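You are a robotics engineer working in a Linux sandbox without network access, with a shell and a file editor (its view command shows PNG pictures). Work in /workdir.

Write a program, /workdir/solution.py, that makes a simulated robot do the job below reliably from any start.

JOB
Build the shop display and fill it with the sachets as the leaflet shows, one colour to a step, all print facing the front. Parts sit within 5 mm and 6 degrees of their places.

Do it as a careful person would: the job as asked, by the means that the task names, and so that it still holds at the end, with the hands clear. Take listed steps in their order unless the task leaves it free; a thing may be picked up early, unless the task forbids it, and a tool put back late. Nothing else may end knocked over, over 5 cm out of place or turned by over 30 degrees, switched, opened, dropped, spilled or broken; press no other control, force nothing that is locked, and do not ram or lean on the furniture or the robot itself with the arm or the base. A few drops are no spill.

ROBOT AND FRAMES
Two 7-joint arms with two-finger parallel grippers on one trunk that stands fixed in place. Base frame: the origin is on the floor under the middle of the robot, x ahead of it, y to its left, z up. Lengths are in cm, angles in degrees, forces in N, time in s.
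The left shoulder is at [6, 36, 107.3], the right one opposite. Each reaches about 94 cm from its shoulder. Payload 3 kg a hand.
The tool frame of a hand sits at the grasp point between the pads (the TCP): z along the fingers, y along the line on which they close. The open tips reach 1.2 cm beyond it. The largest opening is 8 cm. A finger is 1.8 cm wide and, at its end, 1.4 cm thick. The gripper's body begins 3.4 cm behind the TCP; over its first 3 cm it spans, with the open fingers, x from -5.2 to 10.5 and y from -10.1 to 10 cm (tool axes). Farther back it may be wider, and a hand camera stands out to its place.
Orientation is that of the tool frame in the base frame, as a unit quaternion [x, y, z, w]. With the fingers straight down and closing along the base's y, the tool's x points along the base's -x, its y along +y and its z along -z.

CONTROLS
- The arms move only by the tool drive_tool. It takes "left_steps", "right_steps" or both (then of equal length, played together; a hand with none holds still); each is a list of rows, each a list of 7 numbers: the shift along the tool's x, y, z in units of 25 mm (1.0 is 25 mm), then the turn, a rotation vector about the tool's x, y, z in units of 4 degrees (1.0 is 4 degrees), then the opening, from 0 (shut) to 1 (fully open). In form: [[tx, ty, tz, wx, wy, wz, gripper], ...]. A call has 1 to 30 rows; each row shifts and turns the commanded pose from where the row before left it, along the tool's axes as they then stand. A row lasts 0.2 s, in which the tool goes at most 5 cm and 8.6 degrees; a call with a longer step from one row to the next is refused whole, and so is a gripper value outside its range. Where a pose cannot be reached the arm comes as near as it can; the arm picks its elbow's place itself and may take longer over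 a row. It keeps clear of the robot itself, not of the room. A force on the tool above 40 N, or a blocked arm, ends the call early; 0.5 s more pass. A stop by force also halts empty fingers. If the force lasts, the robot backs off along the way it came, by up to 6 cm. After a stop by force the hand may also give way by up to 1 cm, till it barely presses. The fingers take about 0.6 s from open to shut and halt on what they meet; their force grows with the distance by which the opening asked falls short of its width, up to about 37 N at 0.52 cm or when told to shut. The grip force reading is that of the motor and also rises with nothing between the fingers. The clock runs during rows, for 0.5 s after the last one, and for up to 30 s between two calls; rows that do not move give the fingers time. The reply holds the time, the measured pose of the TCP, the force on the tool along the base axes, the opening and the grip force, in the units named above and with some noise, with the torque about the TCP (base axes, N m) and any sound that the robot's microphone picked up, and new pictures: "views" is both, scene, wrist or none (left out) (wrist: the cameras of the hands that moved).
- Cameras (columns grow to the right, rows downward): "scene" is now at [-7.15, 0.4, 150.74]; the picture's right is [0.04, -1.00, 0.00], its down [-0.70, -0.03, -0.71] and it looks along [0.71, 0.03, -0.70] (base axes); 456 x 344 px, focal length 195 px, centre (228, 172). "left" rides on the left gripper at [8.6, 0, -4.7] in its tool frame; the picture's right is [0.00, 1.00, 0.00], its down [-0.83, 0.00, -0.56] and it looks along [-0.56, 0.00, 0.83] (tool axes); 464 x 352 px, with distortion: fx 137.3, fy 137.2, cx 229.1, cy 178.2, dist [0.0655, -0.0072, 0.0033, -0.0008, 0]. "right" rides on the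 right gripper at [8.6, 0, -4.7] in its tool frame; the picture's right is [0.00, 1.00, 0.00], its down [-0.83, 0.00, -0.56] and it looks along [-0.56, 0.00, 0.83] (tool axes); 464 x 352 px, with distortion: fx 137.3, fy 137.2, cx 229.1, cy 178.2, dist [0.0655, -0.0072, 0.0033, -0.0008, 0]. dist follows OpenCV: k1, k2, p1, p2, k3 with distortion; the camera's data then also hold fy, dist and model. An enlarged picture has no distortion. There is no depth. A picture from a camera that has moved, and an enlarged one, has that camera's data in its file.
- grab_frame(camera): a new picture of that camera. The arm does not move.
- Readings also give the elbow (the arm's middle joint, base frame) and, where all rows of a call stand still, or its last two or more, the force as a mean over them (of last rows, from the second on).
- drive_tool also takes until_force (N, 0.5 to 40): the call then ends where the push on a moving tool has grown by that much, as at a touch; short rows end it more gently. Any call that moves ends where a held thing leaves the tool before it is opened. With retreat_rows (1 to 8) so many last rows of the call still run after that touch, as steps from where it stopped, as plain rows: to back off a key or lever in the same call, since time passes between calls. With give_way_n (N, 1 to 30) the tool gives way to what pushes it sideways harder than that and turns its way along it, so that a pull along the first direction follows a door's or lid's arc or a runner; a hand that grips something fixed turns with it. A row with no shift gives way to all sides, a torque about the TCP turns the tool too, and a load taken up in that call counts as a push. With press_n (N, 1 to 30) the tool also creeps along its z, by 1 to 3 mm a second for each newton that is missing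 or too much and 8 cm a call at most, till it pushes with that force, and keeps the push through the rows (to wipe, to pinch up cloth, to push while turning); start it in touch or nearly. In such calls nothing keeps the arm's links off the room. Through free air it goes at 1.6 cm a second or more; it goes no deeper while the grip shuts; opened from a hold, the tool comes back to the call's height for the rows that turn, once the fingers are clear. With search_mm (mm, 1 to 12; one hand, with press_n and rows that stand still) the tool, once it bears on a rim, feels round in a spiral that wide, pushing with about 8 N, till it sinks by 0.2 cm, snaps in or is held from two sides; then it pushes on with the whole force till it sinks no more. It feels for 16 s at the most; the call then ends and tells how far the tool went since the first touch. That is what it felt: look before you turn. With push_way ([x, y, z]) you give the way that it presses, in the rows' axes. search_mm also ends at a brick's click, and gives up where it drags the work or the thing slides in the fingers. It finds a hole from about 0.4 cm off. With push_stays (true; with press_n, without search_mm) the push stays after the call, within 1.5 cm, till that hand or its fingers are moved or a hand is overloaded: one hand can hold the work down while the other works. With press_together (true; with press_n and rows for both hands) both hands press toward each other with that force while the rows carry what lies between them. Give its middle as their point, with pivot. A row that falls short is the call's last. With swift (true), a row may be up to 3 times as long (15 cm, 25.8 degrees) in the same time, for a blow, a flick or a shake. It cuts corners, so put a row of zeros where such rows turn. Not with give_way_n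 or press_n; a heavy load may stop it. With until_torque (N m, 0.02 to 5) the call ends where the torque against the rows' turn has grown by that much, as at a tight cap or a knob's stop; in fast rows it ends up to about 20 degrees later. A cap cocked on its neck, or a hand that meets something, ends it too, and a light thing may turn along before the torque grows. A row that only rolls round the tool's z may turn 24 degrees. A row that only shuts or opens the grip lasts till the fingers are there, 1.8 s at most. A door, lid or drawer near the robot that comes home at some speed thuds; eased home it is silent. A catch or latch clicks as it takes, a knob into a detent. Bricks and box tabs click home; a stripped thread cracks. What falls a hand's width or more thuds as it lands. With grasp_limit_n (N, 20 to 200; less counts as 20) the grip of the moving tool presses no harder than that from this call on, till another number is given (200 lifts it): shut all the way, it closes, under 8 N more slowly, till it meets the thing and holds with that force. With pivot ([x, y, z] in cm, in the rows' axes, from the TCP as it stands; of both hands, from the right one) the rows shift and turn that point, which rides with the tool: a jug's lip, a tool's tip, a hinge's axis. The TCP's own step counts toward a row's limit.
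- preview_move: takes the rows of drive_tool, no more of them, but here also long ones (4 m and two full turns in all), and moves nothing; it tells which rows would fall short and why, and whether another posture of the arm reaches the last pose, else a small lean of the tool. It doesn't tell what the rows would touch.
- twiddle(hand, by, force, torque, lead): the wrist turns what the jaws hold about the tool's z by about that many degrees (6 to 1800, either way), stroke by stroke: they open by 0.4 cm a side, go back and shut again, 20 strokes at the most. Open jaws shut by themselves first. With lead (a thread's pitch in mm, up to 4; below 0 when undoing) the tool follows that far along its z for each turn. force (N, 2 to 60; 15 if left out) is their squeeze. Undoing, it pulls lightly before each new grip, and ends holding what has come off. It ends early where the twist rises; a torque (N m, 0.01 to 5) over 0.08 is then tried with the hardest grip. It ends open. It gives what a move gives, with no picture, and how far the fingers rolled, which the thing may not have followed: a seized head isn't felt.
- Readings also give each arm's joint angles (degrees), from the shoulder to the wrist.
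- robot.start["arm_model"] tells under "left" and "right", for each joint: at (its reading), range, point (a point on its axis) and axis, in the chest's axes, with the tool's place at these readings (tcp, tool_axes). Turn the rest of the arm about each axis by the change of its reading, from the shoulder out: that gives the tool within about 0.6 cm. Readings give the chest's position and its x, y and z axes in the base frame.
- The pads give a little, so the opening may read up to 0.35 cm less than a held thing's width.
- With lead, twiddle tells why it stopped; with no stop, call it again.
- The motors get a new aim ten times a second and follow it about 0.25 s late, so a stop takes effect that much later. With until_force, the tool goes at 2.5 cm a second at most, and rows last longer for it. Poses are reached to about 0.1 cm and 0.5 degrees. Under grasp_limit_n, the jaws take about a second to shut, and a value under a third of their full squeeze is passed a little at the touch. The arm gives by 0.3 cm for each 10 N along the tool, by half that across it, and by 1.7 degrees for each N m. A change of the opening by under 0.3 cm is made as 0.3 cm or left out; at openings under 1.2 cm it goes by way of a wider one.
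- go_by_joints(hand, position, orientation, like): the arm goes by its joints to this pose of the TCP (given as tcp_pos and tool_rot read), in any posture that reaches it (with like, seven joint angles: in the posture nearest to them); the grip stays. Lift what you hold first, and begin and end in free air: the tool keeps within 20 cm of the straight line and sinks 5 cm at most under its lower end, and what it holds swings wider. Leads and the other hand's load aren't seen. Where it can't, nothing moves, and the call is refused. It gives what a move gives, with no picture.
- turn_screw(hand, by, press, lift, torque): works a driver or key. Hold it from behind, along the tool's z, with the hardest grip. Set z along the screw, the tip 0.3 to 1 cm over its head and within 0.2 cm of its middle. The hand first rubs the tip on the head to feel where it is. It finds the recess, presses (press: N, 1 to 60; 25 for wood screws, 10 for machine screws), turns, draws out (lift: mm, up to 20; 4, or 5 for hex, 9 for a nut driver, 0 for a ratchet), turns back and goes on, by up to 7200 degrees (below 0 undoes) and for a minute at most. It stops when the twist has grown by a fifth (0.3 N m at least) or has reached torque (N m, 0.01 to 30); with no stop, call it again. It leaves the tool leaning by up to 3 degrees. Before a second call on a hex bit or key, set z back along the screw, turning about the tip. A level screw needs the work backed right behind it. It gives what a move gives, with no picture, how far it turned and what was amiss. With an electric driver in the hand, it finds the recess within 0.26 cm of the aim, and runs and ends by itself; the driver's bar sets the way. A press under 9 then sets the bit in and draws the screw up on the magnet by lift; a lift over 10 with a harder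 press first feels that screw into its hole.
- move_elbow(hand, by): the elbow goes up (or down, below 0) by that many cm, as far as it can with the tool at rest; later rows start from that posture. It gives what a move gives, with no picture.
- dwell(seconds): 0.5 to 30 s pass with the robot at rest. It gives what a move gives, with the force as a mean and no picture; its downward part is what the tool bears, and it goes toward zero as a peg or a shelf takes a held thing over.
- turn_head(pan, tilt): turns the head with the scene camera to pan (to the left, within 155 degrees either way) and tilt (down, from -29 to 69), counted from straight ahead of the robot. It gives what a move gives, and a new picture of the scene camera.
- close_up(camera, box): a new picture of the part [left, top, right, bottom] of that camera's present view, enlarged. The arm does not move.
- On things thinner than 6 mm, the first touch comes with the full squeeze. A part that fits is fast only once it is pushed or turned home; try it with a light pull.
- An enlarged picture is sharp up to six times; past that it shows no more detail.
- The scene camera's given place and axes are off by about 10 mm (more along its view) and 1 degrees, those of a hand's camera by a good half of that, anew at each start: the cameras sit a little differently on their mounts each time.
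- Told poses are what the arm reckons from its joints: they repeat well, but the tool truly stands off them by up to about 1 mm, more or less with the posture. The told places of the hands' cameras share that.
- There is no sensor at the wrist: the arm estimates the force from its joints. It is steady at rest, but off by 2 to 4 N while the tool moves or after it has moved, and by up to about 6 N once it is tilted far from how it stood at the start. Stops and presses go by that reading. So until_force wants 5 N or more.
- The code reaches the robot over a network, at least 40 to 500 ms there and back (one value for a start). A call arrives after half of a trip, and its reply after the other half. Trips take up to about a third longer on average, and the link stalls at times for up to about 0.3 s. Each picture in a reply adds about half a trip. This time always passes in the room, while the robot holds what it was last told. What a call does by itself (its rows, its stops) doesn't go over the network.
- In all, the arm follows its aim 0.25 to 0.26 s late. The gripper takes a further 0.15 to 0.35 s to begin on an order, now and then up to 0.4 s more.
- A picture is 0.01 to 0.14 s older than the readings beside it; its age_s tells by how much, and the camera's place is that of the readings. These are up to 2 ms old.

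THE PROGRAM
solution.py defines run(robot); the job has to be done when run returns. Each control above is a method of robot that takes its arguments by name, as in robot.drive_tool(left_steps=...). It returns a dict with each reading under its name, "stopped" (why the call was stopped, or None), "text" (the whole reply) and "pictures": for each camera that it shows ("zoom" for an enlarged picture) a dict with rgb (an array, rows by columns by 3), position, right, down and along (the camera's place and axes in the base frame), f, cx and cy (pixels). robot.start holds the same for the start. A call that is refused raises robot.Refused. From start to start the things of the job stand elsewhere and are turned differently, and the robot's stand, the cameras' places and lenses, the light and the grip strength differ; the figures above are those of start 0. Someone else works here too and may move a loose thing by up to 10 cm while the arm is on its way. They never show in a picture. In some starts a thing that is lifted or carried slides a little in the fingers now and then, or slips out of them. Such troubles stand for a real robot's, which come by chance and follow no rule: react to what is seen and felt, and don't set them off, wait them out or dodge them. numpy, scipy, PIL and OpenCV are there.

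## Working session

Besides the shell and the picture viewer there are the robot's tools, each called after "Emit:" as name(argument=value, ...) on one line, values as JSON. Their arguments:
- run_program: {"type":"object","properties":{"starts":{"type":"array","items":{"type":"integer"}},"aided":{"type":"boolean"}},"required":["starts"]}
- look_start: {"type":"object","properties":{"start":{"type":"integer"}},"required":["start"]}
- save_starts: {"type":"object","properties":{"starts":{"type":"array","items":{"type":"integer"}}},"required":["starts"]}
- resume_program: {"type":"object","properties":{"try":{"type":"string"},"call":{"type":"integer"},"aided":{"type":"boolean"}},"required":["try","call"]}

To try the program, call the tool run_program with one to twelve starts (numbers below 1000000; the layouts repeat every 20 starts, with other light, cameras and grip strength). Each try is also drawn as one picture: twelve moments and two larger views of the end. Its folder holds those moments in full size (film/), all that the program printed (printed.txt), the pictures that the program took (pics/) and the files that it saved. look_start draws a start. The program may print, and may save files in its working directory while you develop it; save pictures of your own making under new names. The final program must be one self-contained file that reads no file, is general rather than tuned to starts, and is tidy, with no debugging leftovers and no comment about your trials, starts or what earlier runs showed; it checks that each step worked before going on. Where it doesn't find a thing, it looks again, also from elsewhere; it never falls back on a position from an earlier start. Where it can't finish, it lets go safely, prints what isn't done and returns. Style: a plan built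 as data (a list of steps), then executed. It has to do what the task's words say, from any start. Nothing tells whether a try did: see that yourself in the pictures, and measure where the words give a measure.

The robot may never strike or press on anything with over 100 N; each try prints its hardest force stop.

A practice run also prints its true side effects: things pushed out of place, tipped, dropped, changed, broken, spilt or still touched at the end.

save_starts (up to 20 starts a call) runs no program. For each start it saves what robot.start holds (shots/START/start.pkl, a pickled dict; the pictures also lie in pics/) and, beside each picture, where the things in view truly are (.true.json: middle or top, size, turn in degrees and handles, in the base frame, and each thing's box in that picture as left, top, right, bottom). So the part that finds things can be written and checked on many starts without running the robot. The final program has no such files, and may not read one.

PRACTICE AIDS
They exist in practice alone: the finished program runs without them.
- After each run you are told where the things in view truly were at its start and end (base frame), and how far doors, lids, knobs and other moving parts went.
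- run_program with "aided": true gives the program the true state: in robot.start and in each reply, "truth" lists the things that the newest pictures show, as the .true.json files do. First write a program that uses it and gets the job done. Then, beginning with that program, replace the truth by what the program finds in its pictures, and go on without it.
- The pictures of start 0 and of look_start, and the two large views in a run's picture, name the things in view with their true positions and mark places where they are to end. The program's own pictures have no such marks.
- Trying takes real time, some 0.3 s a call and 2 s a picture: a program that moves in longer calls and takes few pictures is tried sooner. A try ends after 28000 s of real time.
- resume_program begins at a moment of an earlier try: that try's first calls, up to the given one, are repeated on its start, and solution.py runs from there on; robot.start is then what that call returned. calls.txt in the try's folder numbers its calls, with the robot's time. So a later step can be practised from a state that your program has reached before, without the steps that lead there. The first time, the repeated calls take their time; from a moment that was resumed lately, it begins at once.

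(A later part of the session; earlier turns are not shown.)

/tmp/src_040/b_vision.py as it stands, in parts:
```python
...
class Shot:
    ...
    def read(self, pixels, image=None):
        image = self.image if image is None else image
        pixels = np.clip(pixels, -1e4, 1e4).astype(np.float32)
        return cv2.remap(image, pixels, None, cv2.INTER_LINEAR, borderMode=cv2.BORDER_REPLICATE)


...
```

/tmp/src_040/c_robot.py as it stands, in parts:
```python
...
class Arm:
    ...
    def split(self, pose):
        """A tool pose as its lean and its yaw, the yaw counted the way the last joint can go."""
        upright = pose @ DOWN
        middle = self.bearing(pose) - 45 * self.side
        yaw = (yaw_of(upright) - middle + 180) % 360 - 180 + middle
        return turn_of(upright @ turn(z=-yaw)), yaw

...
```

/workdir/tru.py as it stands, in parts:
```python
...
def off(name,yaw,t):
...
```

Emit:
run_program(starts=[400,402,405,407,408,410,411,413,417,418])

```text
start 400: the program ran to its end; ended at 1282 s after 718 calls; force stops 0; side effects: none; picture: runs/040_start400/film.png
truly, at the start (base frame, cm): display base middle [73.6, 2.8, 73.0], turned -90.0 degrees; stepped side middle [71.7, -35.2, 79.0], turned -91.0 degrees; stepped side middle [71.6, -39.6, 79.0], turned -91.0 degrees; pocket rail middle [78.0, 40.7, 74.0], turned 0.0 degrees; pocket rail middle [77.9, 35.7, 74.0], turned 0.0 degrees; pocket rail middle [77.9, 30.7, 74.0], turned 0.0 degrees; pocket rail middle [77.9, 25.7, 74.0], turned 0.0 degrees; pocket rail middle [77.8, 20.7, 74.0], turned 0.0 degrees; moringa sachet middle [73.9, -26.3, 77.8], turned -91.0 degrees; moringa sachet middle [66.8, -16.8, 77.8], turned -91.0 degrees; roselle sachet middle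 [77.5, -26.4, 77.8], turned -91.0 degrees; roselle sachet middle [70.4, -16.9, 77.8], turned -91.0 degrees; lemongrass sachet middle [63.2, -16.8, 77.8], turned -91.0 degrees; lemongrass sachet middle [70.3, -26.3, 77.8], turned -91.0 degrees; blue pea sachet middle [66.7, -26.2, 77.8], turned -91.0 degrees; blue pea sachet middle [77.6, -17.0, 77.8], turned -91.0 degrees
truly, at the end (base frame, cm): display base middle [59.9, 2.7, 73.0], turned -91.0 degrees; stepped side middle [61.7, 12.5, 79.0], turned -91.0 degrees; stepped side middle [61.3, -7.1, 79.0], turned -91.0 degrees; pocket rail middle [66.2, 2.7, 82.4], turned 89.0 degrees; pocket rail middle [63.2, 2.6, 80.8], turned 89.0 degrees; pocket rail middle [60.2, 2.7, 79.2], turned 89.0 degrees; pocket rail middle [57.2, 2.7, 77.6], turned 89.0 degrees; pocket rail middle [54.2, 2.8, 76.0], turned 89.0 degrees; moringa sachet middle [54.3, -1.8, 80.4], turned -91.0 degrees; moringa sachet middle [54.5, 7.6, 80.4], turned -91.0 degrees; roselle sachet middle [57.3, -1.8, 82.0], turned -91.0 degrees; roselle sachet middle [57.5, 7.5, 82.0], turned -91.0 degrees; lemongrass sachet middle [60.5, 7.5, 83.6], turned -91.0 degrees; lemongrass sachet middle [60.3, -1.9, 83.6], turned -91.0 degrees; blue pea sachet middle [63.3, -2.1, 85.2], turned -91.0 degrees; blue pea sachet middle [63.5, 7.3, 85.2], turned -91.0 degrees
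The parts sit within 3.4 mm and 3.7 degrees of their places.
The display is built and filled.

start 402: the program ran to its end; ended at 1210 s after 726 calls; force stops 0; side effects: none; picture: runs/040_start402/film.png
truly, at the start (base frame, cm): display base middle [66.7, -1.7, 73.0], turned -95.0 degrees; stepped side middle [61.3, -40.3, 79.0], turned -90.0 degrees; stepped side middle [61.3, -44.7, 79.0], turned -90.0 degrees; pocket rail middle [66.7, 38.4, 74.0], turned -164.0 degrees; pocket rail middle [67.9, 31.3, 74.0], turned 3.0 degrees; pocket rail middle [68.2, 26.3, 74.0], turned 3.0 degrees; pocket rail middle [68.5, 21.3, 74.0], turned 3.0 degrees; pocket rail middle [68.8, 16.3, 74.0], turned 3.0 degrees; moringa sachet middle [63.3, -31.4, 77.8], turned -90.0 degrees; moringa sachet middle [56.1, -22.0, 77.8], turned -90.0 degrees; roselle sachet middle [66.9, -31.4, 77.8], turned -90.0 degrees; roselle sachet middle [59.7, -22.0, 77.8], turned -90.0 degrees; lemongrass sachet middle [52.5, -22.0, 77.8], turned -90.0 degrees; lemongrass sachet middle [59.7, -31.4, 77.8], turned -90.0 degrees; blue pea sachet middle [56.1, -31.4, 77.8], turned -90.0 degrees; blue pea sachet middle [66.9, -22.0, 77.8], turned -90.0 degrees
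truly, at the end (base frame, cm): display base middle [57.2, -2.3, 73.0], turned -94.0 degrees; stepped side middle [59.5, 7.4, 79.0], turned -94.0 degrees; stepped side middle [58.0, -12.2, 79.0], turned -94.0 degrees; pocket rail middle [63.4, -2.7, 82.4], turned -94.0 degrees; pocket rail middle [60.4, -2.6, 80.8], turned 86.0 degrees; pocket rail middle [57.4, -2.4, 79.2], turned 86.0 degrees; pocket rail middle [54.4, -2.1, 77.6], turned 86.0 degrees; pocket rail middle [51.4, -1.9, 76.0], turned 86.0 degrees; moringa sachet middle [51.3, -6.5, 80.4], turned -94.0 degrees; moringa sachet middle [52.0, 2.8, 80.4], turned -94.0 degrees; roselle sachet middle [54.3, -6.8, 82.0], turned -94.0 degrees; roselle sachet middle [55.0, 2.5, 82.0], turned -94.0 degrees; lemongrass sachet middle [58.0, 2.4, 83.6], turned -94.0 degrees; lemongrass sachet middle [57.3, -7.1, 83.6], turned -94.0 degrees; blue pea sachet middle [60.2, -7.3, 85.2], turned -94.0 degrees; blue pea sachet middle [60.9, 2.1, 85.2], turned -94.0 degrees
Setback: the orange sachet slipped out of the fingers.
The parts sit within 3.1 mm and 3.5 degrees of their places.
The display is built and filled.

start 405: the program ran to its end; ended at 1217 s after 690 calls; force stops 0; side effects: none; picture: runs/040_start405/film.png
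truly, at the start (base frame, cm): display base middle [65.3, 7.8, 73.0], turned -91.0 degrees; stepped side middle [61.9, -31.1, 79.0], turned -87.0 degrees; stepped side middle [62.1, -35.5, 79.0], turned -87.0 degrees; pocket rail middle [68.9, 46.0, 74.0], turned -3.0 degrees; pocket rail middle [68.7, 41.0, 74.0], turned -3.0 degrees; pocket rail middle [68.4, 36.0, 74.0], turned -3.0 degrees; pocket rail middle [68.2, 31.0, 74.0], turned -3.0 degrees; pocket rail middle [68.0, 24.4, 74.0], turned 175.0 degrees; moringa sachet middle [63.4, -22.1, 77.8], turned -87.0 degrees; moringa sachet middle [55.7, -13.2, 77.8], turned -87.0 degrees; roselle sachet middle [67.0, -21.9, 77.8], turned -87.0 degrees; roselle sachet middle [59.3, -13.0, 77.8], turned -87.0 degrees; lemongrass sachet middle [52.1, -13.4, 77.8], turned -87.0 degrees; lemongrass sachet middle [59.8, -22.3, 77.8], turned -87.0 degrees; blue pea sachet middle [56.2, -22.6, 77.8], turned -87.0 degrees; blue pea sachet middle [66.4, -12.6, 77.8], turned -87.0 degrees
truly, at the end (base frame, cm): display base middle [56.9, 7.4, 73.0], turned -91.0 degrees; stepped side middle [58.5, 17.2, 79.0], turned -91.0 degrees; stepped side middle [58.2, -2.5, 79.0], turned -91.0 degrees; pocket rail middle [62.9, 7.4, 82.4], turned -91.0 degrees; pocket rail middle [59.9, 7.3, 80.8], turned -91.0 degrees; pocket rail middle [57.0, 7.4, 79.2], turned -91.0 degrees; pocket rail middle [53.9, 7.4, 77.6], turned -91.0 degrees; pocket rail middle [50.9, 7.5, 76.0], turned 89.0 degrees; moringa sachet middle [51.0, 2.9, 80.5], turned -91.0 degrees; moringa sachet middle [51.2, 12.2, 80.5], turned -91.0 degrees; roselle sachet middle [54.1, 2.9, 82.0], turned -91.0 degrees; roselle sachet middle [54.2, 12.1, 82.0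], turned -91.0 degrees; lemongrass sachet middle [57.3, 12.2, 83.6], turned -91.0 degrees; lemongrass sachet middle [57.1, 2.7, 83.6], turned -91.0 degrees; blue pea sachet middle [60.1, 2.6, 85.2], turned -91.0 degrees; blue pea sachet middle [60.2, 12.1, 85.2], turned -91.0 degrees
The parts sit within 2.6 mm and 2.4 degrees of their places.
The display is built and filled.

start 407: the program ran to its end; ended at 1270 s after 708 calls; force stops 0; side effects: none; picture: runs/040_start407/film.png
truly, at the start (base frame, cm): display base middle [81.6, -6.9, 73.0], turned -92.0 degrees; stepped side middle [75.1, -45.1, 79.0], turned -93.0 degrees; stepped side middle [74.9, -49.5, 79.0], turned -93.0 degrees; pocket rail middle [80.3, 30.4, 74.0], turned 1.0 degrees; pocket rail middle [80.3, 25.4, 74.0], turned 1.0 degrees; pocket rail middle [80.4, 20.4, 74.0], turned 1.0 degrees; pocket rail middle [80.5, 15.4, 74.0], turned 1.0 degrees; pocket rail middle [80.5, 10.4, 74.0], turned 1.0 degrees; moringa sachet middle [77.5, -36.4, 77.8], turned -93.0 degrees; moringa sachet middle [70.8, -26.6, 77.8], turned -93.0 degrees; roselle sachet middle [81.1, -36.5, 77.8], turned -93.0 degrees; roselle sachet middle [74.4, -26.8, 77.8], turned -93.0 degrees; lemongrass sachet middle [67.2, -26.4, 77.8], turned -93.0 degrees; lemongrass sachet middle [73.9, -36.2, 77.8], turned -93.0 degrees; blue pea sachet middle [70.3, -36.0, 77.8], turned -93.0 degrees; blue pea sachet middle [81.6, -27.1, 77.8], turned -93.0 degrees
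truly, at the end (base frame, cm): display base middle [65.9, -7.7, 73.0], turned -92.0 degrees; stepped side middle [67.8, 2.1, 79.0], turned -92.0 degrees; stepped side middle [67.0, -17.5, 79.0], turned -92.0 degrees; pocket rail middle [72.1, -7.9, 82.4], turned 88.0 degrees; pocket rail middle [69.1, -7.9, 80.8], turned 88.0 degrees; pocket rail middle [66.1, -7.8, 79.2], turned 88.0 degrees; pocket rail middle [63.1, -7.6, 77.6], turned 88.0 degrees; pocket rail middle [60.1, -7.5, 76.0], turned 88.0 degrees; moringa sachet middle [60.1, -12.1, 80.4], turned -92.0 degrees; moringa sachet middle [60.5, -2.7, 80.4], turned -92.0 degrees; roselle sachet middle [63.1, -12.3, 82.0], turned -92.0 degrees; roselle sachet middle [63.5, -2.9, 82.0], turned -92.0 degrees; lemongrass sachet middle [66.5, -3.1, 83.6], turned -92.0 degrees; lemongrass sachet middle [66.1, -12.4, 83.6], turned -92.0 degrees; blue pea sachet middle [69.1, -12.6, 85.2], turned -92.0 degrees; blue pea sachet middle [69.5, -3.1, 85.2], turned -92.0 degrees
The parts sit within 3.0 mm and 3.1 degrees of their places.
The display is built and filled.

start 408: the program ran to its end; ended at 1226 s after 693 calls; force stops 0; side effects: none; picture: runs/040_start408/film.png
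truly, at the start (base frame, cm): display base middle [65.8, 3.5, 73.0], turned -90.0 degrees; stepped side middle [61.3, -35.3, 79.0], turned -90.0 degrees; stepped side middle [61.3, -39.7, 79.0], turned -90.0 degrees; pocket rail middle [63.0, 43.9, 73.9], turned 10.0 degrees; pocket rail middle [65.6, 36.1, 74.0], turned 5.0 degrees; pocket rail middle [66.0, 31.1, 74.0], turned 5.0 degrees; pocket rail middle [66.4, 26.1, 74.0], turned 5.0 degrees; pocket rail middle [66.8, 21.1, 74.0], turned 5.0 degrees; moringa sachet middle [63.3, -26.4, 77.8], turned -90.0 degrees; moringa sachet middle [56.1, -17.0, 77.8], turned -90.0 degrees; roselle sachet middle [66.9, -26.4, 77.8], turned -90.0 degrees; roselle sachet middle [59.7, -17.0, 77.8], turned -90.0 degrees; lemongrass sachet middle [52.5, -17.0, 77.8], turned -90.0 degrees; lemongrass sachet middle [59.7, -26.4, 77.8], turned -90.0 degrees; blue pea sachet middle [56.1, -26.4, 77.8], turned -90.0 degrees; blue pea sachet middle [66.9, -17.0, 77.8], turned -90.0 degrees
truly, at the end (base frame, cm): display base middle [55.2, 3.1, 73.0], turned -90.0 degrees; stepped side middle [56.7, 13.0, 79.0], turned -90.0 degrees; stepped side middle [56.6, -6.7, 79.0], turned -90.0 degrees; pocket rail middle [61.3, 3.0, 82.4], turned 90.0 degrees; pocket rail middle [58.3, 3.0, 80.8], turned 90.0 degrees; pocket rail middle [55.3, 3.0, 79.2], turned 90.0 degrees; pocket rail middle [52.3, 3.1, 77.6], turned 90.0 degrees; pocket rail middle [49.3, 3.1, 76.0], turned 90.0 degrees; moringa sachet middle [49.4, -1.6, 80.4], turned -90.0 degrees; moringa sachet middle [49.5, 7.8, 80.4], turned -90.0 degrees; roselle sachet middle [52.4, -1.6, 82.0], turned -90.0 degrees; roselle sachet middle [52.5, 7.9, 82.0], turned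 -90.0 degrees; lemongrass sachet middle [55.5, 7.8, 83.6], turned -90.0 degrees; lemongrass sachet middle [55.4, -1.5, 83.6], turned -90.0 degrees; blue pea sachet middle [58.4, -1.6, 85.2], turned -90.0 degrees; blue pea sachet middle [58.5, 7.8, 85.2], turned -90.0 degrees
The parts sit within 2.6 mm and 3.0 degrees of their places.
The display is built and filled.

start 410: the program ran to its end; ended at 1700 s after 802 calls; force stops 0; side effects: none; picture: runs/040_start410/film.png
truly, at the start (base frame, cm): display base middle [63.6, -1.6, 73.0], turned -85.0 degrees; stepped side middle [61.3, -40.3, 79.0], turned -90.0 degrees; stepped side middle [61.3, -44.7, 79.0], turned -90.0 degrees; pocket rail middle [68.3, 36.0, 74.0], turned 0.0 degrees; pocket rail middle [68.3, 31.0, 74.0], turned 0.0 degrees; pocket rail middle [68.3, 26.0, 74.0], turned 0.0 degrees; pocket rail middle [68.3, 21.0, 74.0], turned 0.0 degrees; pocket rail middle [65.9, 15.0, 74.0], turned -6.0 degrees; moringa sachet middle [63.3, -31.4, 77.8], turned -90.0 degrees; moringa sachet middle [56.1, -22.0, 77.8], turned -90.0 degrees; roselle sachet middle [66.9, -31.4, 77.8], turned -90.0 degrees; roselle sachet middle [59.7, -22.0, 77.8], turned -90.0 degrees; lemongrass sachet middle [52.5, -22.0, 77.8], turned -90.0 degrees; lemongrass sachet middle [59.7, -31.4, 77.8], turned -90.0 degrees; blue pea sachet middle [56.1, -31.4, 77.8], turned -90.0 degrees; blue pea sachet middle [66.9, -22.0, 77.8], turned -90.0 degrees
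truly, at the end (base frame, cm): display base middle [53.9, -2.6, 73.0], turned -85.0 degrees; stepped side middle [54.6, 7.3, 79.0], turned -85.0 degrees; stepped side middle [56.2, -12.3, 79.0], turned -85.0 degrees; pocket rail middle [60.0, -2.1, 82.4], turned -85.0 degrees; pocket rail middle [57.0, -2.4, 80.8], turned -85.0 degrees; pocket rail middle [54.0, -2.7, 79.2], turned -85.0 degrees; pocket rail middle [51.0, -2.9, 77.6], turned -85.0 degrees; pocket rail middle [48.0, -3.2, 76.0], turned 95.0 degrees; moringa sachet middle [48.6, -7.8, 80.4], turned -85.0 degrees; moringa sachet middle [47.8, 1.6, 80.4], turned -85.0 degrees; roselle sachet middle [51.6, -7.5, 82.0], turned -85.0 degrees; roselle sachet middle [50.8, 1.7, 82.0], turned -85.0 degrees; lemongrass sachet middle [53.8, 2.1, 83.6], turned -85.0 degrees; lemongrass sachet middle [54.6, -7.4, 83.6], turned -85.0 degrees; blue pea sachet middle [57.6, -7.0, 85.2], turned -85.0 degrees; blue pea sachet middle [56.8, 2.4, 85.2], turned -85.0 degrees
Setback: the rail slipped out of the fingers.
Setback: the header slipped out of the fingers.
Setback: the left hand met something on its way.
The parts sit within 2.8 mm and 3.0 degrees of their places.
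The display is built and filled.

start 411: the program ran to its end; ended at 1158 s after 683 calls; force stops 0; side effects: none; picture: runs/040_start411/film.png
truly, at the start (base frame, cm): display base middle [71.9, 8.0, 73.0], turned -91.0 degrees; stepped side middle [66.3, -30.3, 79.0], turned -90.0 degrees; stepped side middle [66.3, -34.7, 79.0], turned -90.0 degrees; pocket rail middle [70.5, 44.9, 74.0], turned 174.0 degrees; pocket rail middle [73.0, 40.3, 74.0], turned -3.0 degrees; pocket rail middle [72.7, 35.3, 74.0], turned -3.0 degrees; pocket rail middle [72.5, 30.4, 74.0], turned -3.0 degrees; pocket rail middle [72.2, 25.4, 74.0], turned -3.0 degrees; moringa sachet middle [68.3, -21.4, 77.8], turned -90.0 degrees; moringa sachet middle [61.1, -12.0, 77.8], turned -90.0 degrees; roselle sachet middle [71.9, -21.4, 77.8], turned -90.0 degrees; roselle sachet middle [64.7, -12.0, 77.8], turned -90.0 degrees; lemongrass sachet middle [57.5, -12.0, 77.8], turned -90.0 degrees; lemongrass sachet middle [64.7, -21.4, 77.8], turned -90.0 degrees; blue pea sachet middle [61.1, -21.4, 77.8], turned -90.0 degrees; blue pea sachet middle [71.9, -12.0, 77.8], turned -90.0 degrees
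truly, at the end (base frame, cm): display base middle [57.1, 7.4, 73.0], turned -91.0 degrees; stepped side middle [58.9, 17.2, 79.0], turned -91.0 degrees; stepped side middle [58.4, -2.5, 79.0], turned -91.0 degrees; pocket rail middle [63.3, 7.3, 82.4], turned 88.0 degrees; pocket rail middle [60.3, 7.2, 80.8], turned -91.0 degrees; pocket rail middle [57.2, 7.4, 79.2], turned -92.0 degrees; pocket rail middle [54.3, 7.4, 77.6], turned -92.0 degrees; pocket rail middle [51.2, 7.5, 76.0], turned -92.0 degrees; moringa sachet middle [51.3, 2.8, 80.4], turned -92.0 degrees; moringa sachet middle [51.5, 12.3, 80.4], turned -92.0 degrees; roselle sachet middle [54.3, 2.8, 82.0], turned -92.0 degrees; roselle sachet middle [54.6, 12.2, 82.0], turned -92.0 degrees; lemongrass sachet middle [57.6, 12.2, 83.6], turned -92.0 degrees; lemongrass sachet middle [57.3, 2.8, 83.6], turned -92.0 degrees; blue pea sachet middle [60.4, 2.6, 85.2], turned -91.0 degrees; blue pea sachet middle [60.6, 12.0, 85.2], turned -91.0 degrees
The parts sit within 3.3 mm and 3.4 degrees of their places.
The display is built and filled.

start 413: the program ran to its end; ended at 1570 s after 774 calls; force stops 0; side effects: none; picture: runs/040_start413/film.png
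truly, at the start (base frame, cm): display base middle [77.4, 3.5, 73.0], turned -95.0 degrees; stepped side middle [71.3, -35.3, 79.0], turned -90.0 degrees; stepped side middle [71.3, -39.7, 79.0], turned -90.0 degrees; pocket rail middle [69.8, 46.0, 73.1], turned -178.0 degrees; pocket rail middle [78.3, 36.0, 74.0], turned 0.0 degrees; pocket rail middle [78.3, 31.0, 74.0], turned 0.0 degrees; pocket rail middle [78.3, 26.0, 74.0], turned 0.0 degrees; pocket rail middle [78.3, 21.0, 74.0], turned 0.0 degrees; moringa sachet middle [73.3, -26.4, 77.8], turned -90.0 degrees; moringa sachet middle [66.1, -17.0, 77.8], turned -90.0 degrees; roselle sachet middle [76.9, -26.4, 77.8], turned -90.0 degrees; roselle sachet middle [69.7, -17.0, 77.8], turned -90.0 degrees; lemongrass sachet middle [62.5, -17.0, 77.8], turned -90.0 degrees; lemongrass sachet middle [69.7, -26.4, 77.8], turned -90.0 degrees; blue pea sachet middle [66.1, -26.4, 77.8], turned -90.0 degrees; blue pea sachet middle [76.9, -17.0, 77.8], turned -90.0 degrees
truly, at the end (base frame, cm): display base middle [60.7, 3.1, 73.0], turned -95.0 degrees; stepped side middle [63.1, 12.9, 79.0], turned -95.0 degrees; stepped side middle [61.4, -6.8, 79.0], turned -95.0 degrees; pocket rail middle [66.9, 2.4, 82.4], turned -95.0 degrees; pocket rail middle [63.9, 2.7, 80.8], turned 85.0 degrees; pocket rail middle [60.9, 2.9, 79.2], turned 85.0 degrees; pocket rail middle [57.9, 3.2, 77.6], turned 85.0 degrees; pocket rail middle [55.0, 3.5, 76.0], turned 85.0 degrees; moringa sachet middle [54.7, -1.3, 80.5], turned -95.0 degrees; moringa sachet middle [55.5, 8.0, 80.5], turned -95.0 degrees; roselle sachet middle [57.7, -1.6, 82.0], turned -95.0 degrees; roselle sachet middle [58.5, 7.8, 82.1], turned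 -95.0 degrees; lemongrass sachet middle [61.5, 7.7, 83.7], turned -95.0 degrees; lemongrass sachet middle [60.8, -1.9, 83.6], turned -95.0 degrees; blue pea sachet middle [63.7, -2.1, 85.2], turned -95.0 degrees; blue pea sachet middle [64.5, 7.5, 85.3], turned -95.0 degrees
The parts sit within 3.2 mm and 3.3 degrees of their places.
The display is built and filled.

start 417: the program ran to its end; ended at 1372 s after 724 calls; force stops 0; side effects: none; picture: runs/040_start417/film.png
truly, at the start (base frame, cm): display base middle [70.0, 8.8, 73.0], turned -88.0 degrees; stepped side middle [66.3, -30.3, 79.0], turned -90.0 degrees; stepped side middle [66.3, -34.7, 79.0], turned -90.0 degrees; pocket rail middle [59.4, 49.9, 73.7], turned 177.0 degrees; pocket rail middle [75.0, 40.9, 74.0], turned -1.0 degrees; pocket rail middle [74.9, 35.9, 74.0], turned -1.0 degrees; pocket rail middle [74.8, 30.9, 74.0], turned -1.0 degrees; pocket rail middle [74.8, 25.9, 74.0], turned -1.0 degrees; moringa sachet middle [68.3, -21.4, 77.8], turned -90.0 degrees; moringa sachet middle [61.1, -12.0, 77.8], turned -90.0 degrees; roselle sachet middle [71.9, -21.4, 77.8], turned -90.0 degrees; roselle sachet middle [64.7, -12.0, 77.8], turned -90.0 degrees; lemongrass sachet middle [57.5, -12.0, 77.8], turned -90.0 degrees; lemongrass sachet middle [64.7, -21.4, 77.8], turned -90.0 degrees; blue pea sachet middle [61.1, -21.4, 77.8], turned -90.0 degrees; blue pea sachet middle [71.9, -12.0, 77.8], turned -90.0 degrees
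truly, at the end (base frame, cm): display base middle [56.1, 8.1, 73.0], turned -88.0 degrees; stepped side middle [57.3, 18.0, 79.0], turned -88.0 degrees; stepped side middle [58.0, -1.7, 79.0], turned -88.0 degrees; pocket rail middle [62.4, 8.4, 82.4], turned 92.0 degrees; pocket rail middle [59.4, 8.1, 80.8], turned -88.0 degrees; pocket rail middle [56.4, 8.0, 79.2], turned -88.0 degrees; pocket rail middle [53.4, 7.9, 77.6], turned -88.0 degrees; pocket rail middle [50.4, 7.8, 76.0], turned -88.0 degrees; moringa sachet middle [50.7, 3.1, 80.4], turned -88.0 degrees; moringa sachet middle [50.4, 12.5, 80.4], turned -88.0 degrees; roselle sachet middle [53.7, 3.3, 82.0], turned -88.0 degrees; roselle sachet middle [53.4, 12.5, 82.0], turned -88.0 degrees; lemongrass sachet middle [56.4, 12.8, 83.6], turned -88.0 degrees; lemongrass sachet middle [56.7, 3.2, 83.6], turned -88.0 degrees; blue pea sachet middle [59.3, 3.4, 85.2], turned -88.0 degrees; blue pea sachet middle [59.0, 12.7, 85.2], turned -88.0 degrees
The parts sit within 3.7 mm and 4.2 degrees of their places.
The display is built and filled.

start 418: the program ran to its end; ended at 1289 s after 769 calls; force stops 0; side effects: none; picture: runs/040_start418/film.png
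truly, at the start (base frame, cm): display base middle [80.9, -6.5, 73.0], turned -90.0 degrees; stepped side middle [76.3, -45.3, 79.0], turned -90.0 degrees; stepped side middle [76.3, -49.7, 79.0], turned -90.0 degrees; pocket rail middle [84.9, 30.3, 74.0], turned 0.0 degrees; pocket rail middle [84.9, 25.3, 74.0], turned 0.0 degrees; pocket rail middle [84.9, 20.3, 74.0], turned 0.0 degrees; pocket rail middle [85.0, 15.3, 74.0], turned 0.0 degrees; pocket rail middle [85.0, 10.3, 74.0], turned 0.0 degrees; moringa sachet middle [78.3, -36.4, 77.8], turned -90.0 degrees; moringa sachet middle [71.1, -27.0, 77.8], turned -90.0 degrees; roselle sachet middle [81.9, -36.4, 77.8], turned -90.0 degrees; roselle sachet middle [74.7, -27.0, 77.8], turned -90.0 degrees; lemongrass sachet middle [67.5, -27.0, 77.8], turned -90.0 degrees; lemongrass sachet middle [74.7, -36.4, 77.8], turned -90.0 degrees; blue pea sachet middle [71.1, -36.4, 77.8], turned -90.0 degrees; blue pea sachet middle [81.9, -27.0, 77.8], turned -90.0 degrees
truly, at the end (base frame, cm): display base middle [65.5, -7.0, 73.0], turned -90.0 degrees; stepped side middle [67.0, 2.9, 79.0], turned -90.0 degrees; stepped side middle [67.1, -16.8, 79.0], turned -90.0 degrees; pocket rail middle [71.7, -7.0, 82.4], turned 90.0 degrees; pocket rail middle [68.8, -7.1, 80.8], turned 90.0 degrees; pocket rail middle [65.7, -7.1, 79.2], turned 90.0 degrees; pocket rail middle [62.7, -7.1, 77.6], turned -90.0 degrees; pocket rail middle [59.8, -6.9, 76.0], turned -90.0 degrees; moringa sachet middle [59.9, -11.5, 80.4], turned -90.0 degrees; moringa sachet middle [59.9, -2.3, 80.4], turned -90.0 degrees; roselle sachet middle [63.0, -11.8, 82.0], turned -90.0 degrees; roselle sachet middle [62.9, -2.5,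 82.0], turned -90.0 degrees; lemongrass sachet middle [65.9, -2.4, 83.6], turned -90.0 degrees; lemongrass sachet middle [66.0, -11.7, 83.6], turned -90.0 degrees; blue pea sachet middle [69.0, -11.8, 85.2], turned -90.0 degrees; blue pea sachet middle [68.9, -2.3, 85.2], turned -90.0 degrees
The parts sit within 3.2 mm and 3.5 degrees of their places.
The display is built and filled.
```

```bash
cd /workdir && cat tru.py; ls runs/040_start410 runs/040_start410/film; cat > /tmp/t40.py <<'EOF'
exec(open('/workdir/tru.py').read())
off('400',-91,'59.9 2.7 61.7 12.5 61.3 -7.1 66.2 2.7 63.2 2.6 60.2 2.7 57.2 2.7 54.2 2.8 54.3 -1.8 54.5 7.6 57.3 -1.8 57.5 7.5 60.5 7.5 60.3 -1.9 63.3 -2.1 63.5 7.3')
off('402',-94,'57.2 -2.3 59.5 7.4 58.0 -12.2 63.4 -2.7 60.4 -2.6 57.4 -2.4 54.4 -2.1 51.4 -1.9 51.3 -6.5 52.0 2.8 54.3 -6.8 55.0 2.5 58.0 2.4 57.3 -7.1 60.2 -7.3 60.9 2.1')
off('405',-91,'56.9 7.4 58.5 17.2 58.2 -2.5 62.9 7.4 59.9 7.3 57.0 7.4 53.9 7.4 50.9 7.5 51.0 2.9 51.2 12.2 54.1 2.9 54.2 12.1 57.3 12.2 57.1 2.7 60.1 2.6 60.2 12.1')
off('407',-92,'65.9 -7.7 67.8 2.1 67.0 -17.5 72.1 -7.9 69.1 -7.9 66.1 -7.8 63.1 -7.6 60.1 -7.5 60.1 -12.1 60.5 -2.7 63.1 -12.3 63.5 -2.9 66.5 -3.1 66.1 -12.4 69.1 -12.6 69.5 -3.1')
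off('408',-90,'55.2 3.1 56.7 13.0 56.6 -6.7 61.3 3.0 58.3 3.0 55.3 3.0 52.3 3.1 49.3 3.1 49.4 -1.6 49.5 7.8 52.4 -1.6 52.5 7.9 55.5 7.8 55.4 -1.5 58.4 -1.6 58.5 7.8')
off('410',-85,'53.9 -2.6 54.6 7.3 56.2 -12.3 60.0 -2.1 57.0 -2.4 54.0 -2.7 51.0 -2.9 48.0 -3.2 48.6 -7.8 47.8 1.6 51.6 -7.5 50.8 1.7 53.8 2.1 54.6 -7.4 57.6 -7.0 56.8 2.4')
off('411',-91,'57.1 7.4 58.9 17.2 58.4 -2.5 63.3 7.3 60.3 7.2 57.2 7.4 54.3 7.4 51.2 7.5 51.3 2.8 51.5 12.3 54.3 2.8 54.6 12.2 57.6 12.2 57.3 2.8 60.4 2.6 60.6 12.0')
off('413',-95,'60.7 3.1 63.1 12.9 61.4 -6.8 66.9 2.4 63.9 2.7 60.9 2.9 57.9 3.2 55.0 3.5 54.7 -1.3 55.5 8.0 57.7 -1.6 58.5 7.8 61.5 7.7 60.8 -1.9 63.7 -2.1 64.5 7.5')
off('417',-88,'56.1 8.1 57.3 18.0 58.0 -1.7 62.4 8.4 59.4 8.1 56.4 8.0 53.4 7.9 50.4 7.8 50.7 3.1 50.4 12.5 53.7 3.3 53.4 12.5 56.4 12.8 56.7 3.2 59.3 3.4 59.0 12.7')
off('418',-90,'65.5 -7.0 67.0 2.9 67.1 -16.8 71.7 -7.0 68.8 -7.1 65.7 -7.1 62.7 -7.1 59.8 -6.9 59.9 -11.5 59.9 -2.3 63.0 -11.8 62.9 -2.5 65.9 -2.4 66.0 -11.7 69.0 -11.8 68.9 -2.3')
EOF
python3 /tmp/t40.py; for d in runs/040_*; do echo $d; cat $d/printed.txt; done
```

```text
import numpy as np,sys
np.set_printoptions(precision=1,suppress=True,linewidth=200)
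def off(name,yaw,t):
    P=np.array(t.split(),float).reshape(-1,2); b=P[0]; P=P[1:]
    N=[(1.5,9.8),(1.5,-9.8)]+[(-5.87+3*k,0) for k in (4,3,2,1,0)]
    best=None
    for a in np.radians(yaw+90+np.linspace(-.5,.5,11)):
        L=(P-b)@np.array([[np.cos(a),-np.sin(a)],[np.sin(a),np.cos(a)]])
        n=np.array(N+[(-5.87+3*(i//2),4.7*np.sign(L[7+i,1])) for i in range(len(L)-7)]); e=10*(L-n); c=(e[:2]**2).sum()
        if best is None or c<best[0]: best=c,e
    e=best[1]; d=np.linalg.norm(e,axis=1); print(name,'sides %.1f rails %.1f sachets %.1f'%(d[:2].max(),d[2:7].max(),d[7:].max()),'x',e[7:,0],'y',e[7:,1])
runs/040_start410:
calls.txt
film
film.png
pics
printed.txt
solution.py

runs/040_start410/film:
00_0s.png
01_47s.png
02_86s.png
03_151s.png
04_252s.png
05_411s.png
06_571s.png
07_783s.png
08_964s.png
09_1186s.png
10_1390s.png
11_1700s.png
400 sides 1.2 rails 2.1 sachets 3.9 x [3.6 3.8 3.6 3.8 3.8 3.6 3.6 3.8] y [ 0.9  1.   1.5  0.5  1.1  1.1 -0.3 -0.3]
402 sides 0.7 rails 1.1 sachets 3.5 x [3.1 2.9 3.2 3.1 3.1 3.4 2.4 2.2] y [ 0.6 -0.1 -0.1 -0.8  0.5 -0.8 -0.6 -0.3]
405 sides 0.9 rails 1.6 sachets 2.2 x [0.4 1.  1.4 1.  1.9 1.4 1.5 1. ] y [ 1.1  0.1  1.6 -0.4  1.1  0.  -0.5  0.5]
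407 sides 0.7 rails 1.2 sachets 3.0 x [2.5 2.7 2.6 2.8 2.8 2.6 2.6 2.8] y [ 0.7  0.8 -0.1 -0.  -0.8  0.1 -0.7  0.4]
408 sides 1.1 rails 1.0 sachets 1.8 x [0.9 1.5 0.9 1.5 1.5 0.9 0.9 1.5] y [-0.2 -0.2 -0.1  0.9  0.   1.   0.1  0.1]
410 sides 0.6 rails 1.4 sachets 2.3 x [1.7 1.3 1.8 1.2 1.5 1.8 2.1 1.6] y [-0.6 -0.2  0.  -1.7 -0.1 -1.4  0.2  0.5]
411 sides 0.9 rails 1.4 sachets 2.9 x [1.9 1.4 1.9 2.5 2.4 1.9 2.9 2.5] y [-0.5  0.5  0.3  0.3  1.1  1.1 -0.1 -0.1]
413 sides 1.8 rails 2.0 sachets 4.8 x [2.7 2.7 2.8 2.8 2.7 4.  3.  2.8] y [-2.  -2.6 -2.4 -2.1 -0.5 -2.7 -2.2  0.1]
417 sides 0.8 rails 2.0 sachets 3.9 x [ 3.   3.3  3.   3.3  3.3  3.  -1.  -0.7] y [-1.1 -1.  -0.1 -2.1 -0.1 -2.2 -1.1 -2. ]
418 sides 1.1 rails 2.1 sachets 3.6 x [2.5 2.9 3.4 2.9 2.9 3.5 3.4 2.9] y [ 2.3  0.3 -0.9 -1.9 -1.  -0.  -1.2 -0.2]
runs/040_start400
The parts sit within 3.4 mm and 3.7 degrees of their places.
The display is built and filled.
runs/040_start402
Setback: the orange sachet slipped out of the fingers.
The parts sit within 3.1 mm and 3.5 degrees of their places.
The display is built and filled.
runs/040_start405
The parts sit within 2.6 mm and 2.4 degrees of their places.
The display is built and filled.
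runs/040_start407
The parts sit within 3.0 mm and 3.1 degrees of their places.
The display is built and filled.
runs/040_start408
The parts sit within 2.6 mm and 3.0 degrees of their places.
The display is built and filled.
runs/040_start410
Setback: the rail slipped out of the fingers.
Setback: the header slipped out of the fingers.
Setback: the left hand met something on its way.
The parts sit within 2.8 mm and 3.0 degrees of their places.
The display is built and filled.
runs/040_start411
The parts sit within 3.3 mm and 3.4 degrees of their places.
The display is built and filled.
runs/040_start413
The parts sit within 3.2 mm and 3.3 degrees of their places.
The display is built and filled.
runs/040_start417
The parts sit within 3.7 mm and 4.2 degrees of their places.
The display is built and filled.
runs/040_start418
The parts sit within 3.2 mm and 3.5 degrees of their places.
The display is built and filled.
```

View /workdir/runs/040_start410/film.png

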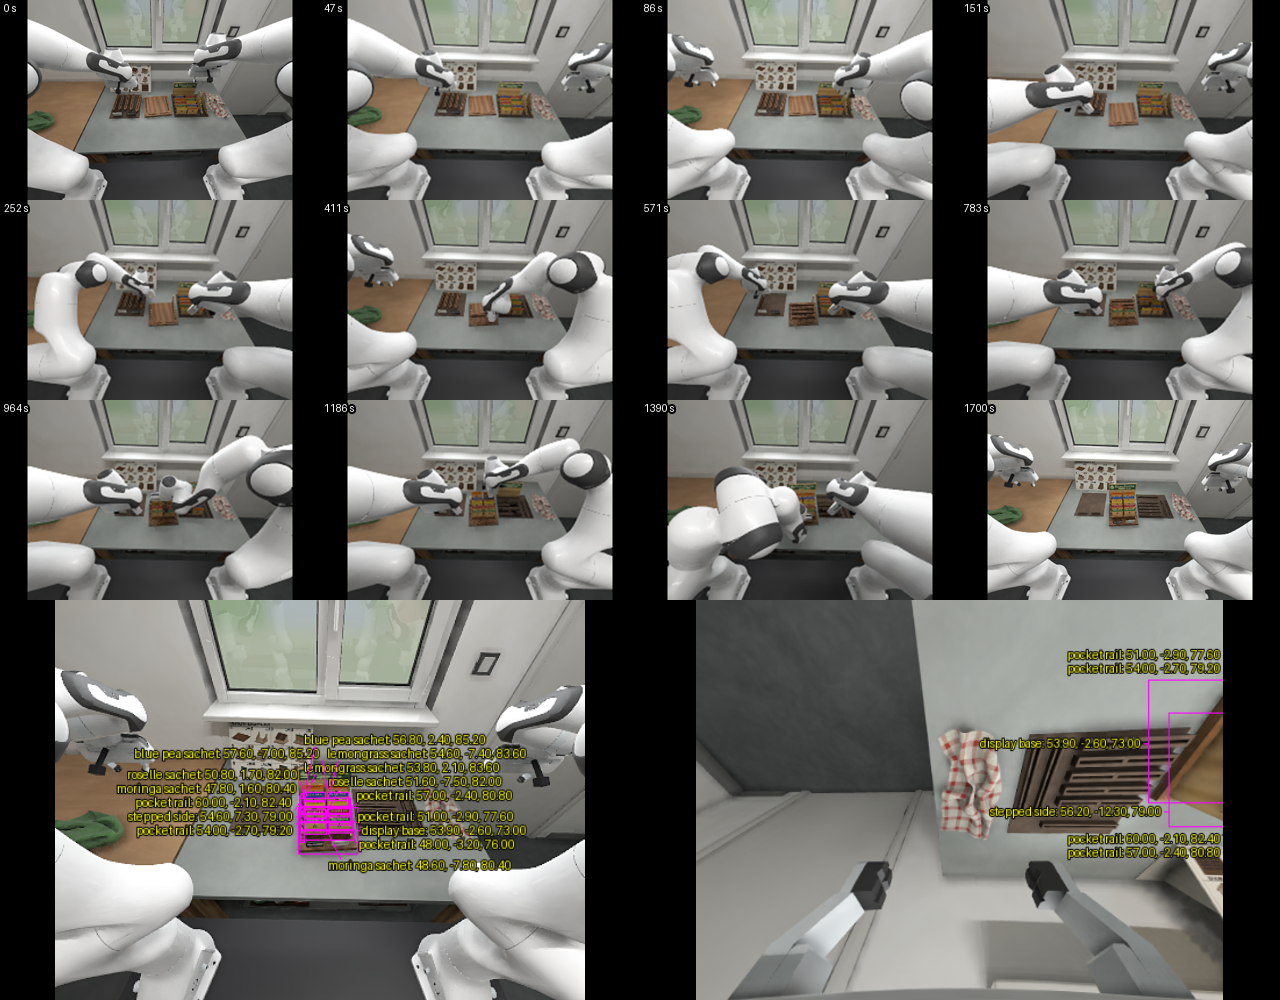

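```bash
cd /workdir && ls runs/040_start413/pics | tail -12; cat endfit.py; sed -n '/def tip_sachets/,$p' src/g_builder.py
```

```text
815_zoom.json
815_zoom.png
816_zoom.json
816_zoom.png
824_zoom.json
824_zoom.png
825_zoom.json
825_zoom.png
830_zoom.json
830_zoom.png
833_zoom.json
833_zoom.png
"""offline fit of the finished display to a run's last pictures"""
exec(open('/workdir/src/dev.py').read())
import json
def nominal(place):
    kind,*w=place
    if kind=='side': return shift(SIDE_X,w[0]*SIDE_Y,FLOOR)
    if kind=='tag': return shift(TAG_X,w[0]*TAG_Y,FLOOR)
    if kind=='header': return shift(HEADER_X,0,FLOOR+HEADER_Z)
    x,z=STEPS[w[0]]
    return shift(x,0,FLOOR+z) if kind=='rail' else shift(x,w[1]*POCKET_Y,2*FLOOR+z)
PL=[(('side',s),None) for s in (1,-1)]+[(('rail',k),None) for k in range(5)]+[(('sachet',k,s),c) for k,c in enumerate(STEP_COLOURS) for s in (1,-1)]+[(('header',),None),(('tag',1),'black'),(('tag',-1),'white')]
def last(run,n):
    fs=sorted(glob.glob(f'/workdir/runs/{run}/pics/*_zoom.json'),key=lambda f:int(f.split('/')[-1].split('_')[0]))[-n:]
    return [Shot(dict(json.load(open(f)),rgb=cv2.imread(f[:-4]+'png')[...,::-1].copy()),'c',{'c':np.eye(4)},[]) for f in fs]
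def endfit(run,x,y,yaw,n=4):
    shots=last(run,n); base=Thing('base',shift(x,y,TABLE)@turn(z=yaw+90)); parts=[Thing(p[0],base.pose@nominal(p)@(leaning(-2.5) if p[0]=='sachet' else np.eye(4)),c) for p,c in PL]; sc=[base]+parts
    for s in shots:
        keep=[t.pose for t in sc]; seek([s],Play(sc,(.6,.6,.6,.5,.5,.5)),sc,2.5); s.slack=keep[0]@inverse(base.pose)
        for t,p in zip(sc,keep): t.pose=p
        fit([s],sc[:16],[ShotPlay([s],[.7]*3+[1]*3)],sc,(.6,.3,.15,.08))
    fit(shots,sc,[ShotPlay([s],[.3]*3+[.5]*3) for s in shots]+[Play([p],1.5*np.array(SEATED[p.kind])) for p in parts],sc,(.5,.3,.15,.08,.05))
    return shots,sc
def report(sc):
    for (p,c),t in zip(PL,sc[1:]):
        if p[0] in('sachet','header','tag'):
            T=inverse(sc[0].pose@nominal(p))@t.pose; e=10*(carry(T,t.middle)-t.middle); print(f"{(c or 'head')[:3]} {e[0]:.1f},{e[1]:.1f}/{turn_of(T)[1]:.1f}",end=' | ')
    print()
if __name__=='__main__':
    ims=[]
    for a in sys.argv[1:]:
        r,*v=a.split(','); shots,sc=endfit(r,*map(float,v)); print(r); report(sc); ims+=[draw(s,sc[16:19],sc,1) for s in shots]
    sheet(ims[:8],4)
    def tip_sachets(self, place, push):
        """Tips both sachets of a step with the open fingertips, so far behind the middle or (below 0) before it."""
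        middle, way = self.goal(place), np.sign(push)
        corner_to_tool = turn(y=-25 if way > 0 else 0) @ DOWN @ shift(0.9 * way, 0, -TIP)
        self.stroke(*(middle @ shift(x, 0, 9.9) @ corner_to_tool for x in (-1.6 * way, push)), OPEN)

    def straighten(self, step, pushes, span):
        """Tips a step's sachets by the given pushes, which centre their feet, till their tops are within a span."""
        arm, sachets = self.right, [self.built["sachet", step, side] for side in (-1, 1)]
        middle = ("sachet", step, 0)
        for attempt in range(3):
            for push in pushes if attempt else ():
                self.tip_sachets(middle, np.sign(push) * max(abs(push), 0.18 * attempt))
            arm.opening = 1.8
            self.watch(self.left, self.goal(middle) @ shift(z=10) @ DOWN)
            self.hover(arm, self.goal(middle) @ shift(z=16) @ DOWN)
            self.fit_display(arm, sachets[1], self.look_at_display(arm, sachets[0]))
            tops = [carry(inverse(self.goal(middle)) @ sachet.pose, (0, 0, 10))[0] for sachet in sachets]
            dlog("tops", np.array(tops), [dtruth(s) for s in sachets])  #D
            if span[0] < min(tops) and max(tops) < span[1]:
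                return
        if np.abs(tops).max() > 1.2:
            raise Trouble(f"the sachets of step {step + 1} lean too far")

    def next_part(self, kind, colour):
        """Of the parts of this sort, the one that lies on top and nearest to the display."""
        stock = [p for p in self.parts if p.kind == kind and p.colour == colour and p not in self.built.values()]

        def order(part):
            lifted = Thing(kind, shift(z=1.5) @ part.pose, colour)
            covered = any(clearance(lifted, other) < -0.2 for other in stock if other is not part)
            return part in self.seats, covered, abs(part.centre[1] - self.base.centre[1])

        return min(stock, key=order)

    def install(self, place, colour=None):
        """Brings a part to a place of the display, from wherever it is by now."""
        arm, ready = next((arm for arm in self.arms if arm.held), None), False
        if self.shaken and self.in_rack() and not arm:
            self.review_rack()
        part = arm.held if arm else self.next_part(place[0], colour)
        if arm or not self.sits_at(part, self.goal(place)):
            if not arm:
                arm, ready = self.pick(part, place)
            if not ready:
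                self.inspect(arm)
                for _ in range(3):
                    if not self.can_insert(arm, part, inverse(arm.in_hand), arm.width, place, margin=-0.15):
                        arm = self.hand_over(arm, place)
            self.insert(arm, place, 0.42 if ready else 0.25)
            self.let_go(arm, place)
        self.built[place] = part
        self.seats[part] = self.base, inverse(self.base.pose) @ self.goal(place)

    def check_display(self):
        """Fits the finished display afresh, and tells how far its parts are off their places."""
        shots, group = self.front_views(self.right), self.group(self.base)
        if not self.follow(shots, self.base):
            self.locate(self.right, self.base)
            raise Trouble("the display was not where it had been")
        places = {}
        for place, part in self.built.items():
            lean = -turn_of(inverse(self.base.pose) @ part.pose)[1] if part.kind == "sachet" else 0
            places[part] = self.goal(place)
            part.pose = places[part] @ leaning(np.clip(lean, -2.5, 2.5))
        plays = [ShotPlay([shot], [0.3] * 3 + [0.5] * 3) for shot in shots]
        plays += [Play([part], 1.5 * np.array(SEATED[part.kind])) for part in places]
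        fit(shots, group, plays, self.scene, (0.5, 0.3, 0.15, 0.08, 0.05))
        dlog("check", [(p.kind[0], round(evidence(shots, p, self.scene))) for p in self.built.values()])  #D
        dsnap("check")  #D
        for part in places:
            if evidence(shots, part, self.scene) < -8:
                raise Trouble(f"the {part} does not show in its place")
        distance, angle = np.max([gap(part.pose, place, part.middle) for part, place in places.items()], axis=0)
        print(f"The parts sit within {10 * distance:.1f} mm and {angle:.1f} degrees of their places.")

    def clear_hands(self):
        """Parks the empty hands, the higher one first."""
        for arm in sorted(self.arms, key=lambda arm: -arm.pose[2, 3]):
            if not arm.held:
                self.park(arm)

    def give_up(self):
        for arm in self.arms:
            if arm.held:
                self.lay_down(arm)
        self.clear_hands()

    def carry_out(self, action, arguments):
        """Does one step of the plan, trying anew after each mishap. Returns whether it got done."""
        for attempt in range(TRIES):
            try:
                if attempt or any(arm.wound_up() for arm in self.arms):
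                    self.clear_hands()
                for part in list(self.lost):
                    self.search(part)
                action(self, *arguments)
                return True
            except (Trouble, self.robot.Refused, ValueError, cv2.error) as trouble:
                print(f"Setback: {trouble}.")
                dlog("TROUBLE", trouble)  #D
                if isinstance(trouble, Lost):
                    self.lost[trouble.part], trouble.part.pose = trouble.part.pose, None
                    self.seats.pop(trouble.part, None)
                dsnap("trouble")  #D
        return False
```

```bash
cd /workdir && cat > /tmp/ends.py <<'EOF'
import glob,cv2,numpy as np,sys
ims=[]
for d in sorted(glob.glob(f'/workdir/runs/{sys.argv[1]}_*')):
    fs=sorted(glob.glob(d+'/pics/*_zoom.png'),key=lambda f:int(f.split('/')[-1].split('_')[0]))
    im=cv2.resize(cv2.imread(fs[-int(sys.argv[2])]),(464,352)); cv2.putText(im,d[-3:],(5,20),0,.7,(0,255,0),2); ims.append(im)
while len(ims)%4: ims.append(ims[0]*0)
cv2.imwrite('/workdir/pics/ends40.png',np.vstack([np.hstack(ims[i:i+4]) for i in range(0,len(ims),4)]))
EOF
python3 /tmp/ends.py 040 1; grep -n "def goal" -A22 src/*.py; python3 endfit.py 040_start400,59.9,2.7,-91 040_start413,60.7,3.1,-95 040_start417,56.1,8.1,-88 040_start408,55.2,3.1,-90
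```

```text
src/e_bench.py:47:    def goal(self, place):
src/e_bench.py-48-        """The pose that a part is to have, going by where the parts that carry it stand."""
src/e_bench.py-49-        kind, *where = place
src/e_bench.py-50-        if kind == "side":
src/e_bench.py-51-            return self.base.pose @ shift(SIDE_X, where[0] * SIDE_Y, FLOOR)
src/e_bench.py-52-        if kind == "tag":
src/e_bench.py-53-            return self.base.pose @ shift(TAG_X, where[0] * TAG_Y, FLOOR)
src/e_bench.py-54-        on_base = inverse(self.base.pose)
src/e_bench.py-55-        if kind == "sachet":
src/e_bench.py-56-            x, y, _ = carry(on_base @ self.built["rail", where[0]].pose, (0, 0, 2.8))
src/e_bench.py-57-            return self.base.pose @ shift(x, y + where[1] * POCKET_Y, 2 * FLOOR + STEPS[where[0]][1])
src/e_bench.py-58-        x, z = STEPS[where[0]] if kind == "rail" else (HEADER_X, HEADER_Z)
src/e_bench.py-59-        mouths = [carry(on_base @ self.built["side", s].pose, (x - SIDE_X, 0, z + MOUTHS[kind][0])) for s in (1, -1)]
src/e_bench.py-60-        x, y, _ = np.mean(mouths, axis=0)
src/e_bench.py-61-        return self.base.pose @ shift(x, y, FLOOR + z)
src/e_bench.py-62-
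src/e_bench.py-63-    def path_room(self, arm, poses, opening=None):
src/e_bench.py-64-        """The least clearance of the hand and its load over some tool poses."""
src/e_bench.py-65-        other = arm.partner
src/e_bench.py-66-        others = [t for t in self.scene if t is not arm.held] + self.keep_out + other.outline()[:1]
src/e_bench.py-67-        hand = hand_at(arm.pose, max(arm.width, arm.opening) if opening is None else opening)
src/e_bench.py-68-        least = np.inf
src/e_bench.py-69-        for pose in poses:
040_start400
gre 2.2,0.5/2.7 | gre 2.3,0.1/2.7 | red 2.7,-0.1/3.3 | red 2.5,0.0/3.1 | yel 2.5,-0.1/3.2 | yel 2.6,-0.3/3.3 | blu 2.6,-0.8/3.2 | blu 2.5,-1.0/3.2 | ora 2.7,1.2/3.4 | ora 2.5,0.4/3.3 | hea 0.8,1.3/0.4 | bla -0.2,0.3/-0.2 | whi 0.2,0.1/0.5 | 
040_start413
gre 1.8,-0.4/2.4 | gre 1.7,-0.7/2.2 | red 2.3,-0.7/2.8 | red 2.2,-1.0/2.7 | yel 2.3,-0.8/3.0 | yel 2.6,-0.5/3.3 | blu 2.1,0.5/2.7 | blu 2.4,-1.5/3.0 | ora 2.6,0.5/3.3 | ora 2.7,-0.4/3.4 | hea 0.5,0.2/0.3 | bla -0.2,0.9/-0.8 | whi -0.1,0.2/-0.1 | 
040_start417
gre 2.5,0.0/3.1 | gre 2.3,-0.8/2.8 | red 2.6,-0.9/3.2 | red 2.4,0.2/3.0 | yel 1.8,-0.3/2.4 | yel 1.7,-1.3/2.2 | blu -2.0,-0.8/-1.7 | blu -2.1,-0.8/-1.7 | ora 2.9,1.6/3.6 | ora 3.3,0.1/4.0 | hea 0.4,-1.2/0.2 | bla -0.3,0.5/-0.5 | whi -0.1,-0.1/-0.3 | 
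040_start408
gre 1.7,-0.2/2.3 | gre 1.8,-1.0/2.4 | red 1.6,0.5/2.1 | red 1.8,-0.4/2.3 | yel 2.0,0.0/2.6 | yel 2.3,-0.1/3.0 | blu 1.7,0.4/2.2 | blu 2.0,-0.1/2.7 | ora 2.4,-0.2/3.0 | ora 2.3,0.1/3.0 | hea 1.1,0.2/0.6 | bla 0.1,0.3/0.3 | whi 0.3,-0.4/0.8 | 
```

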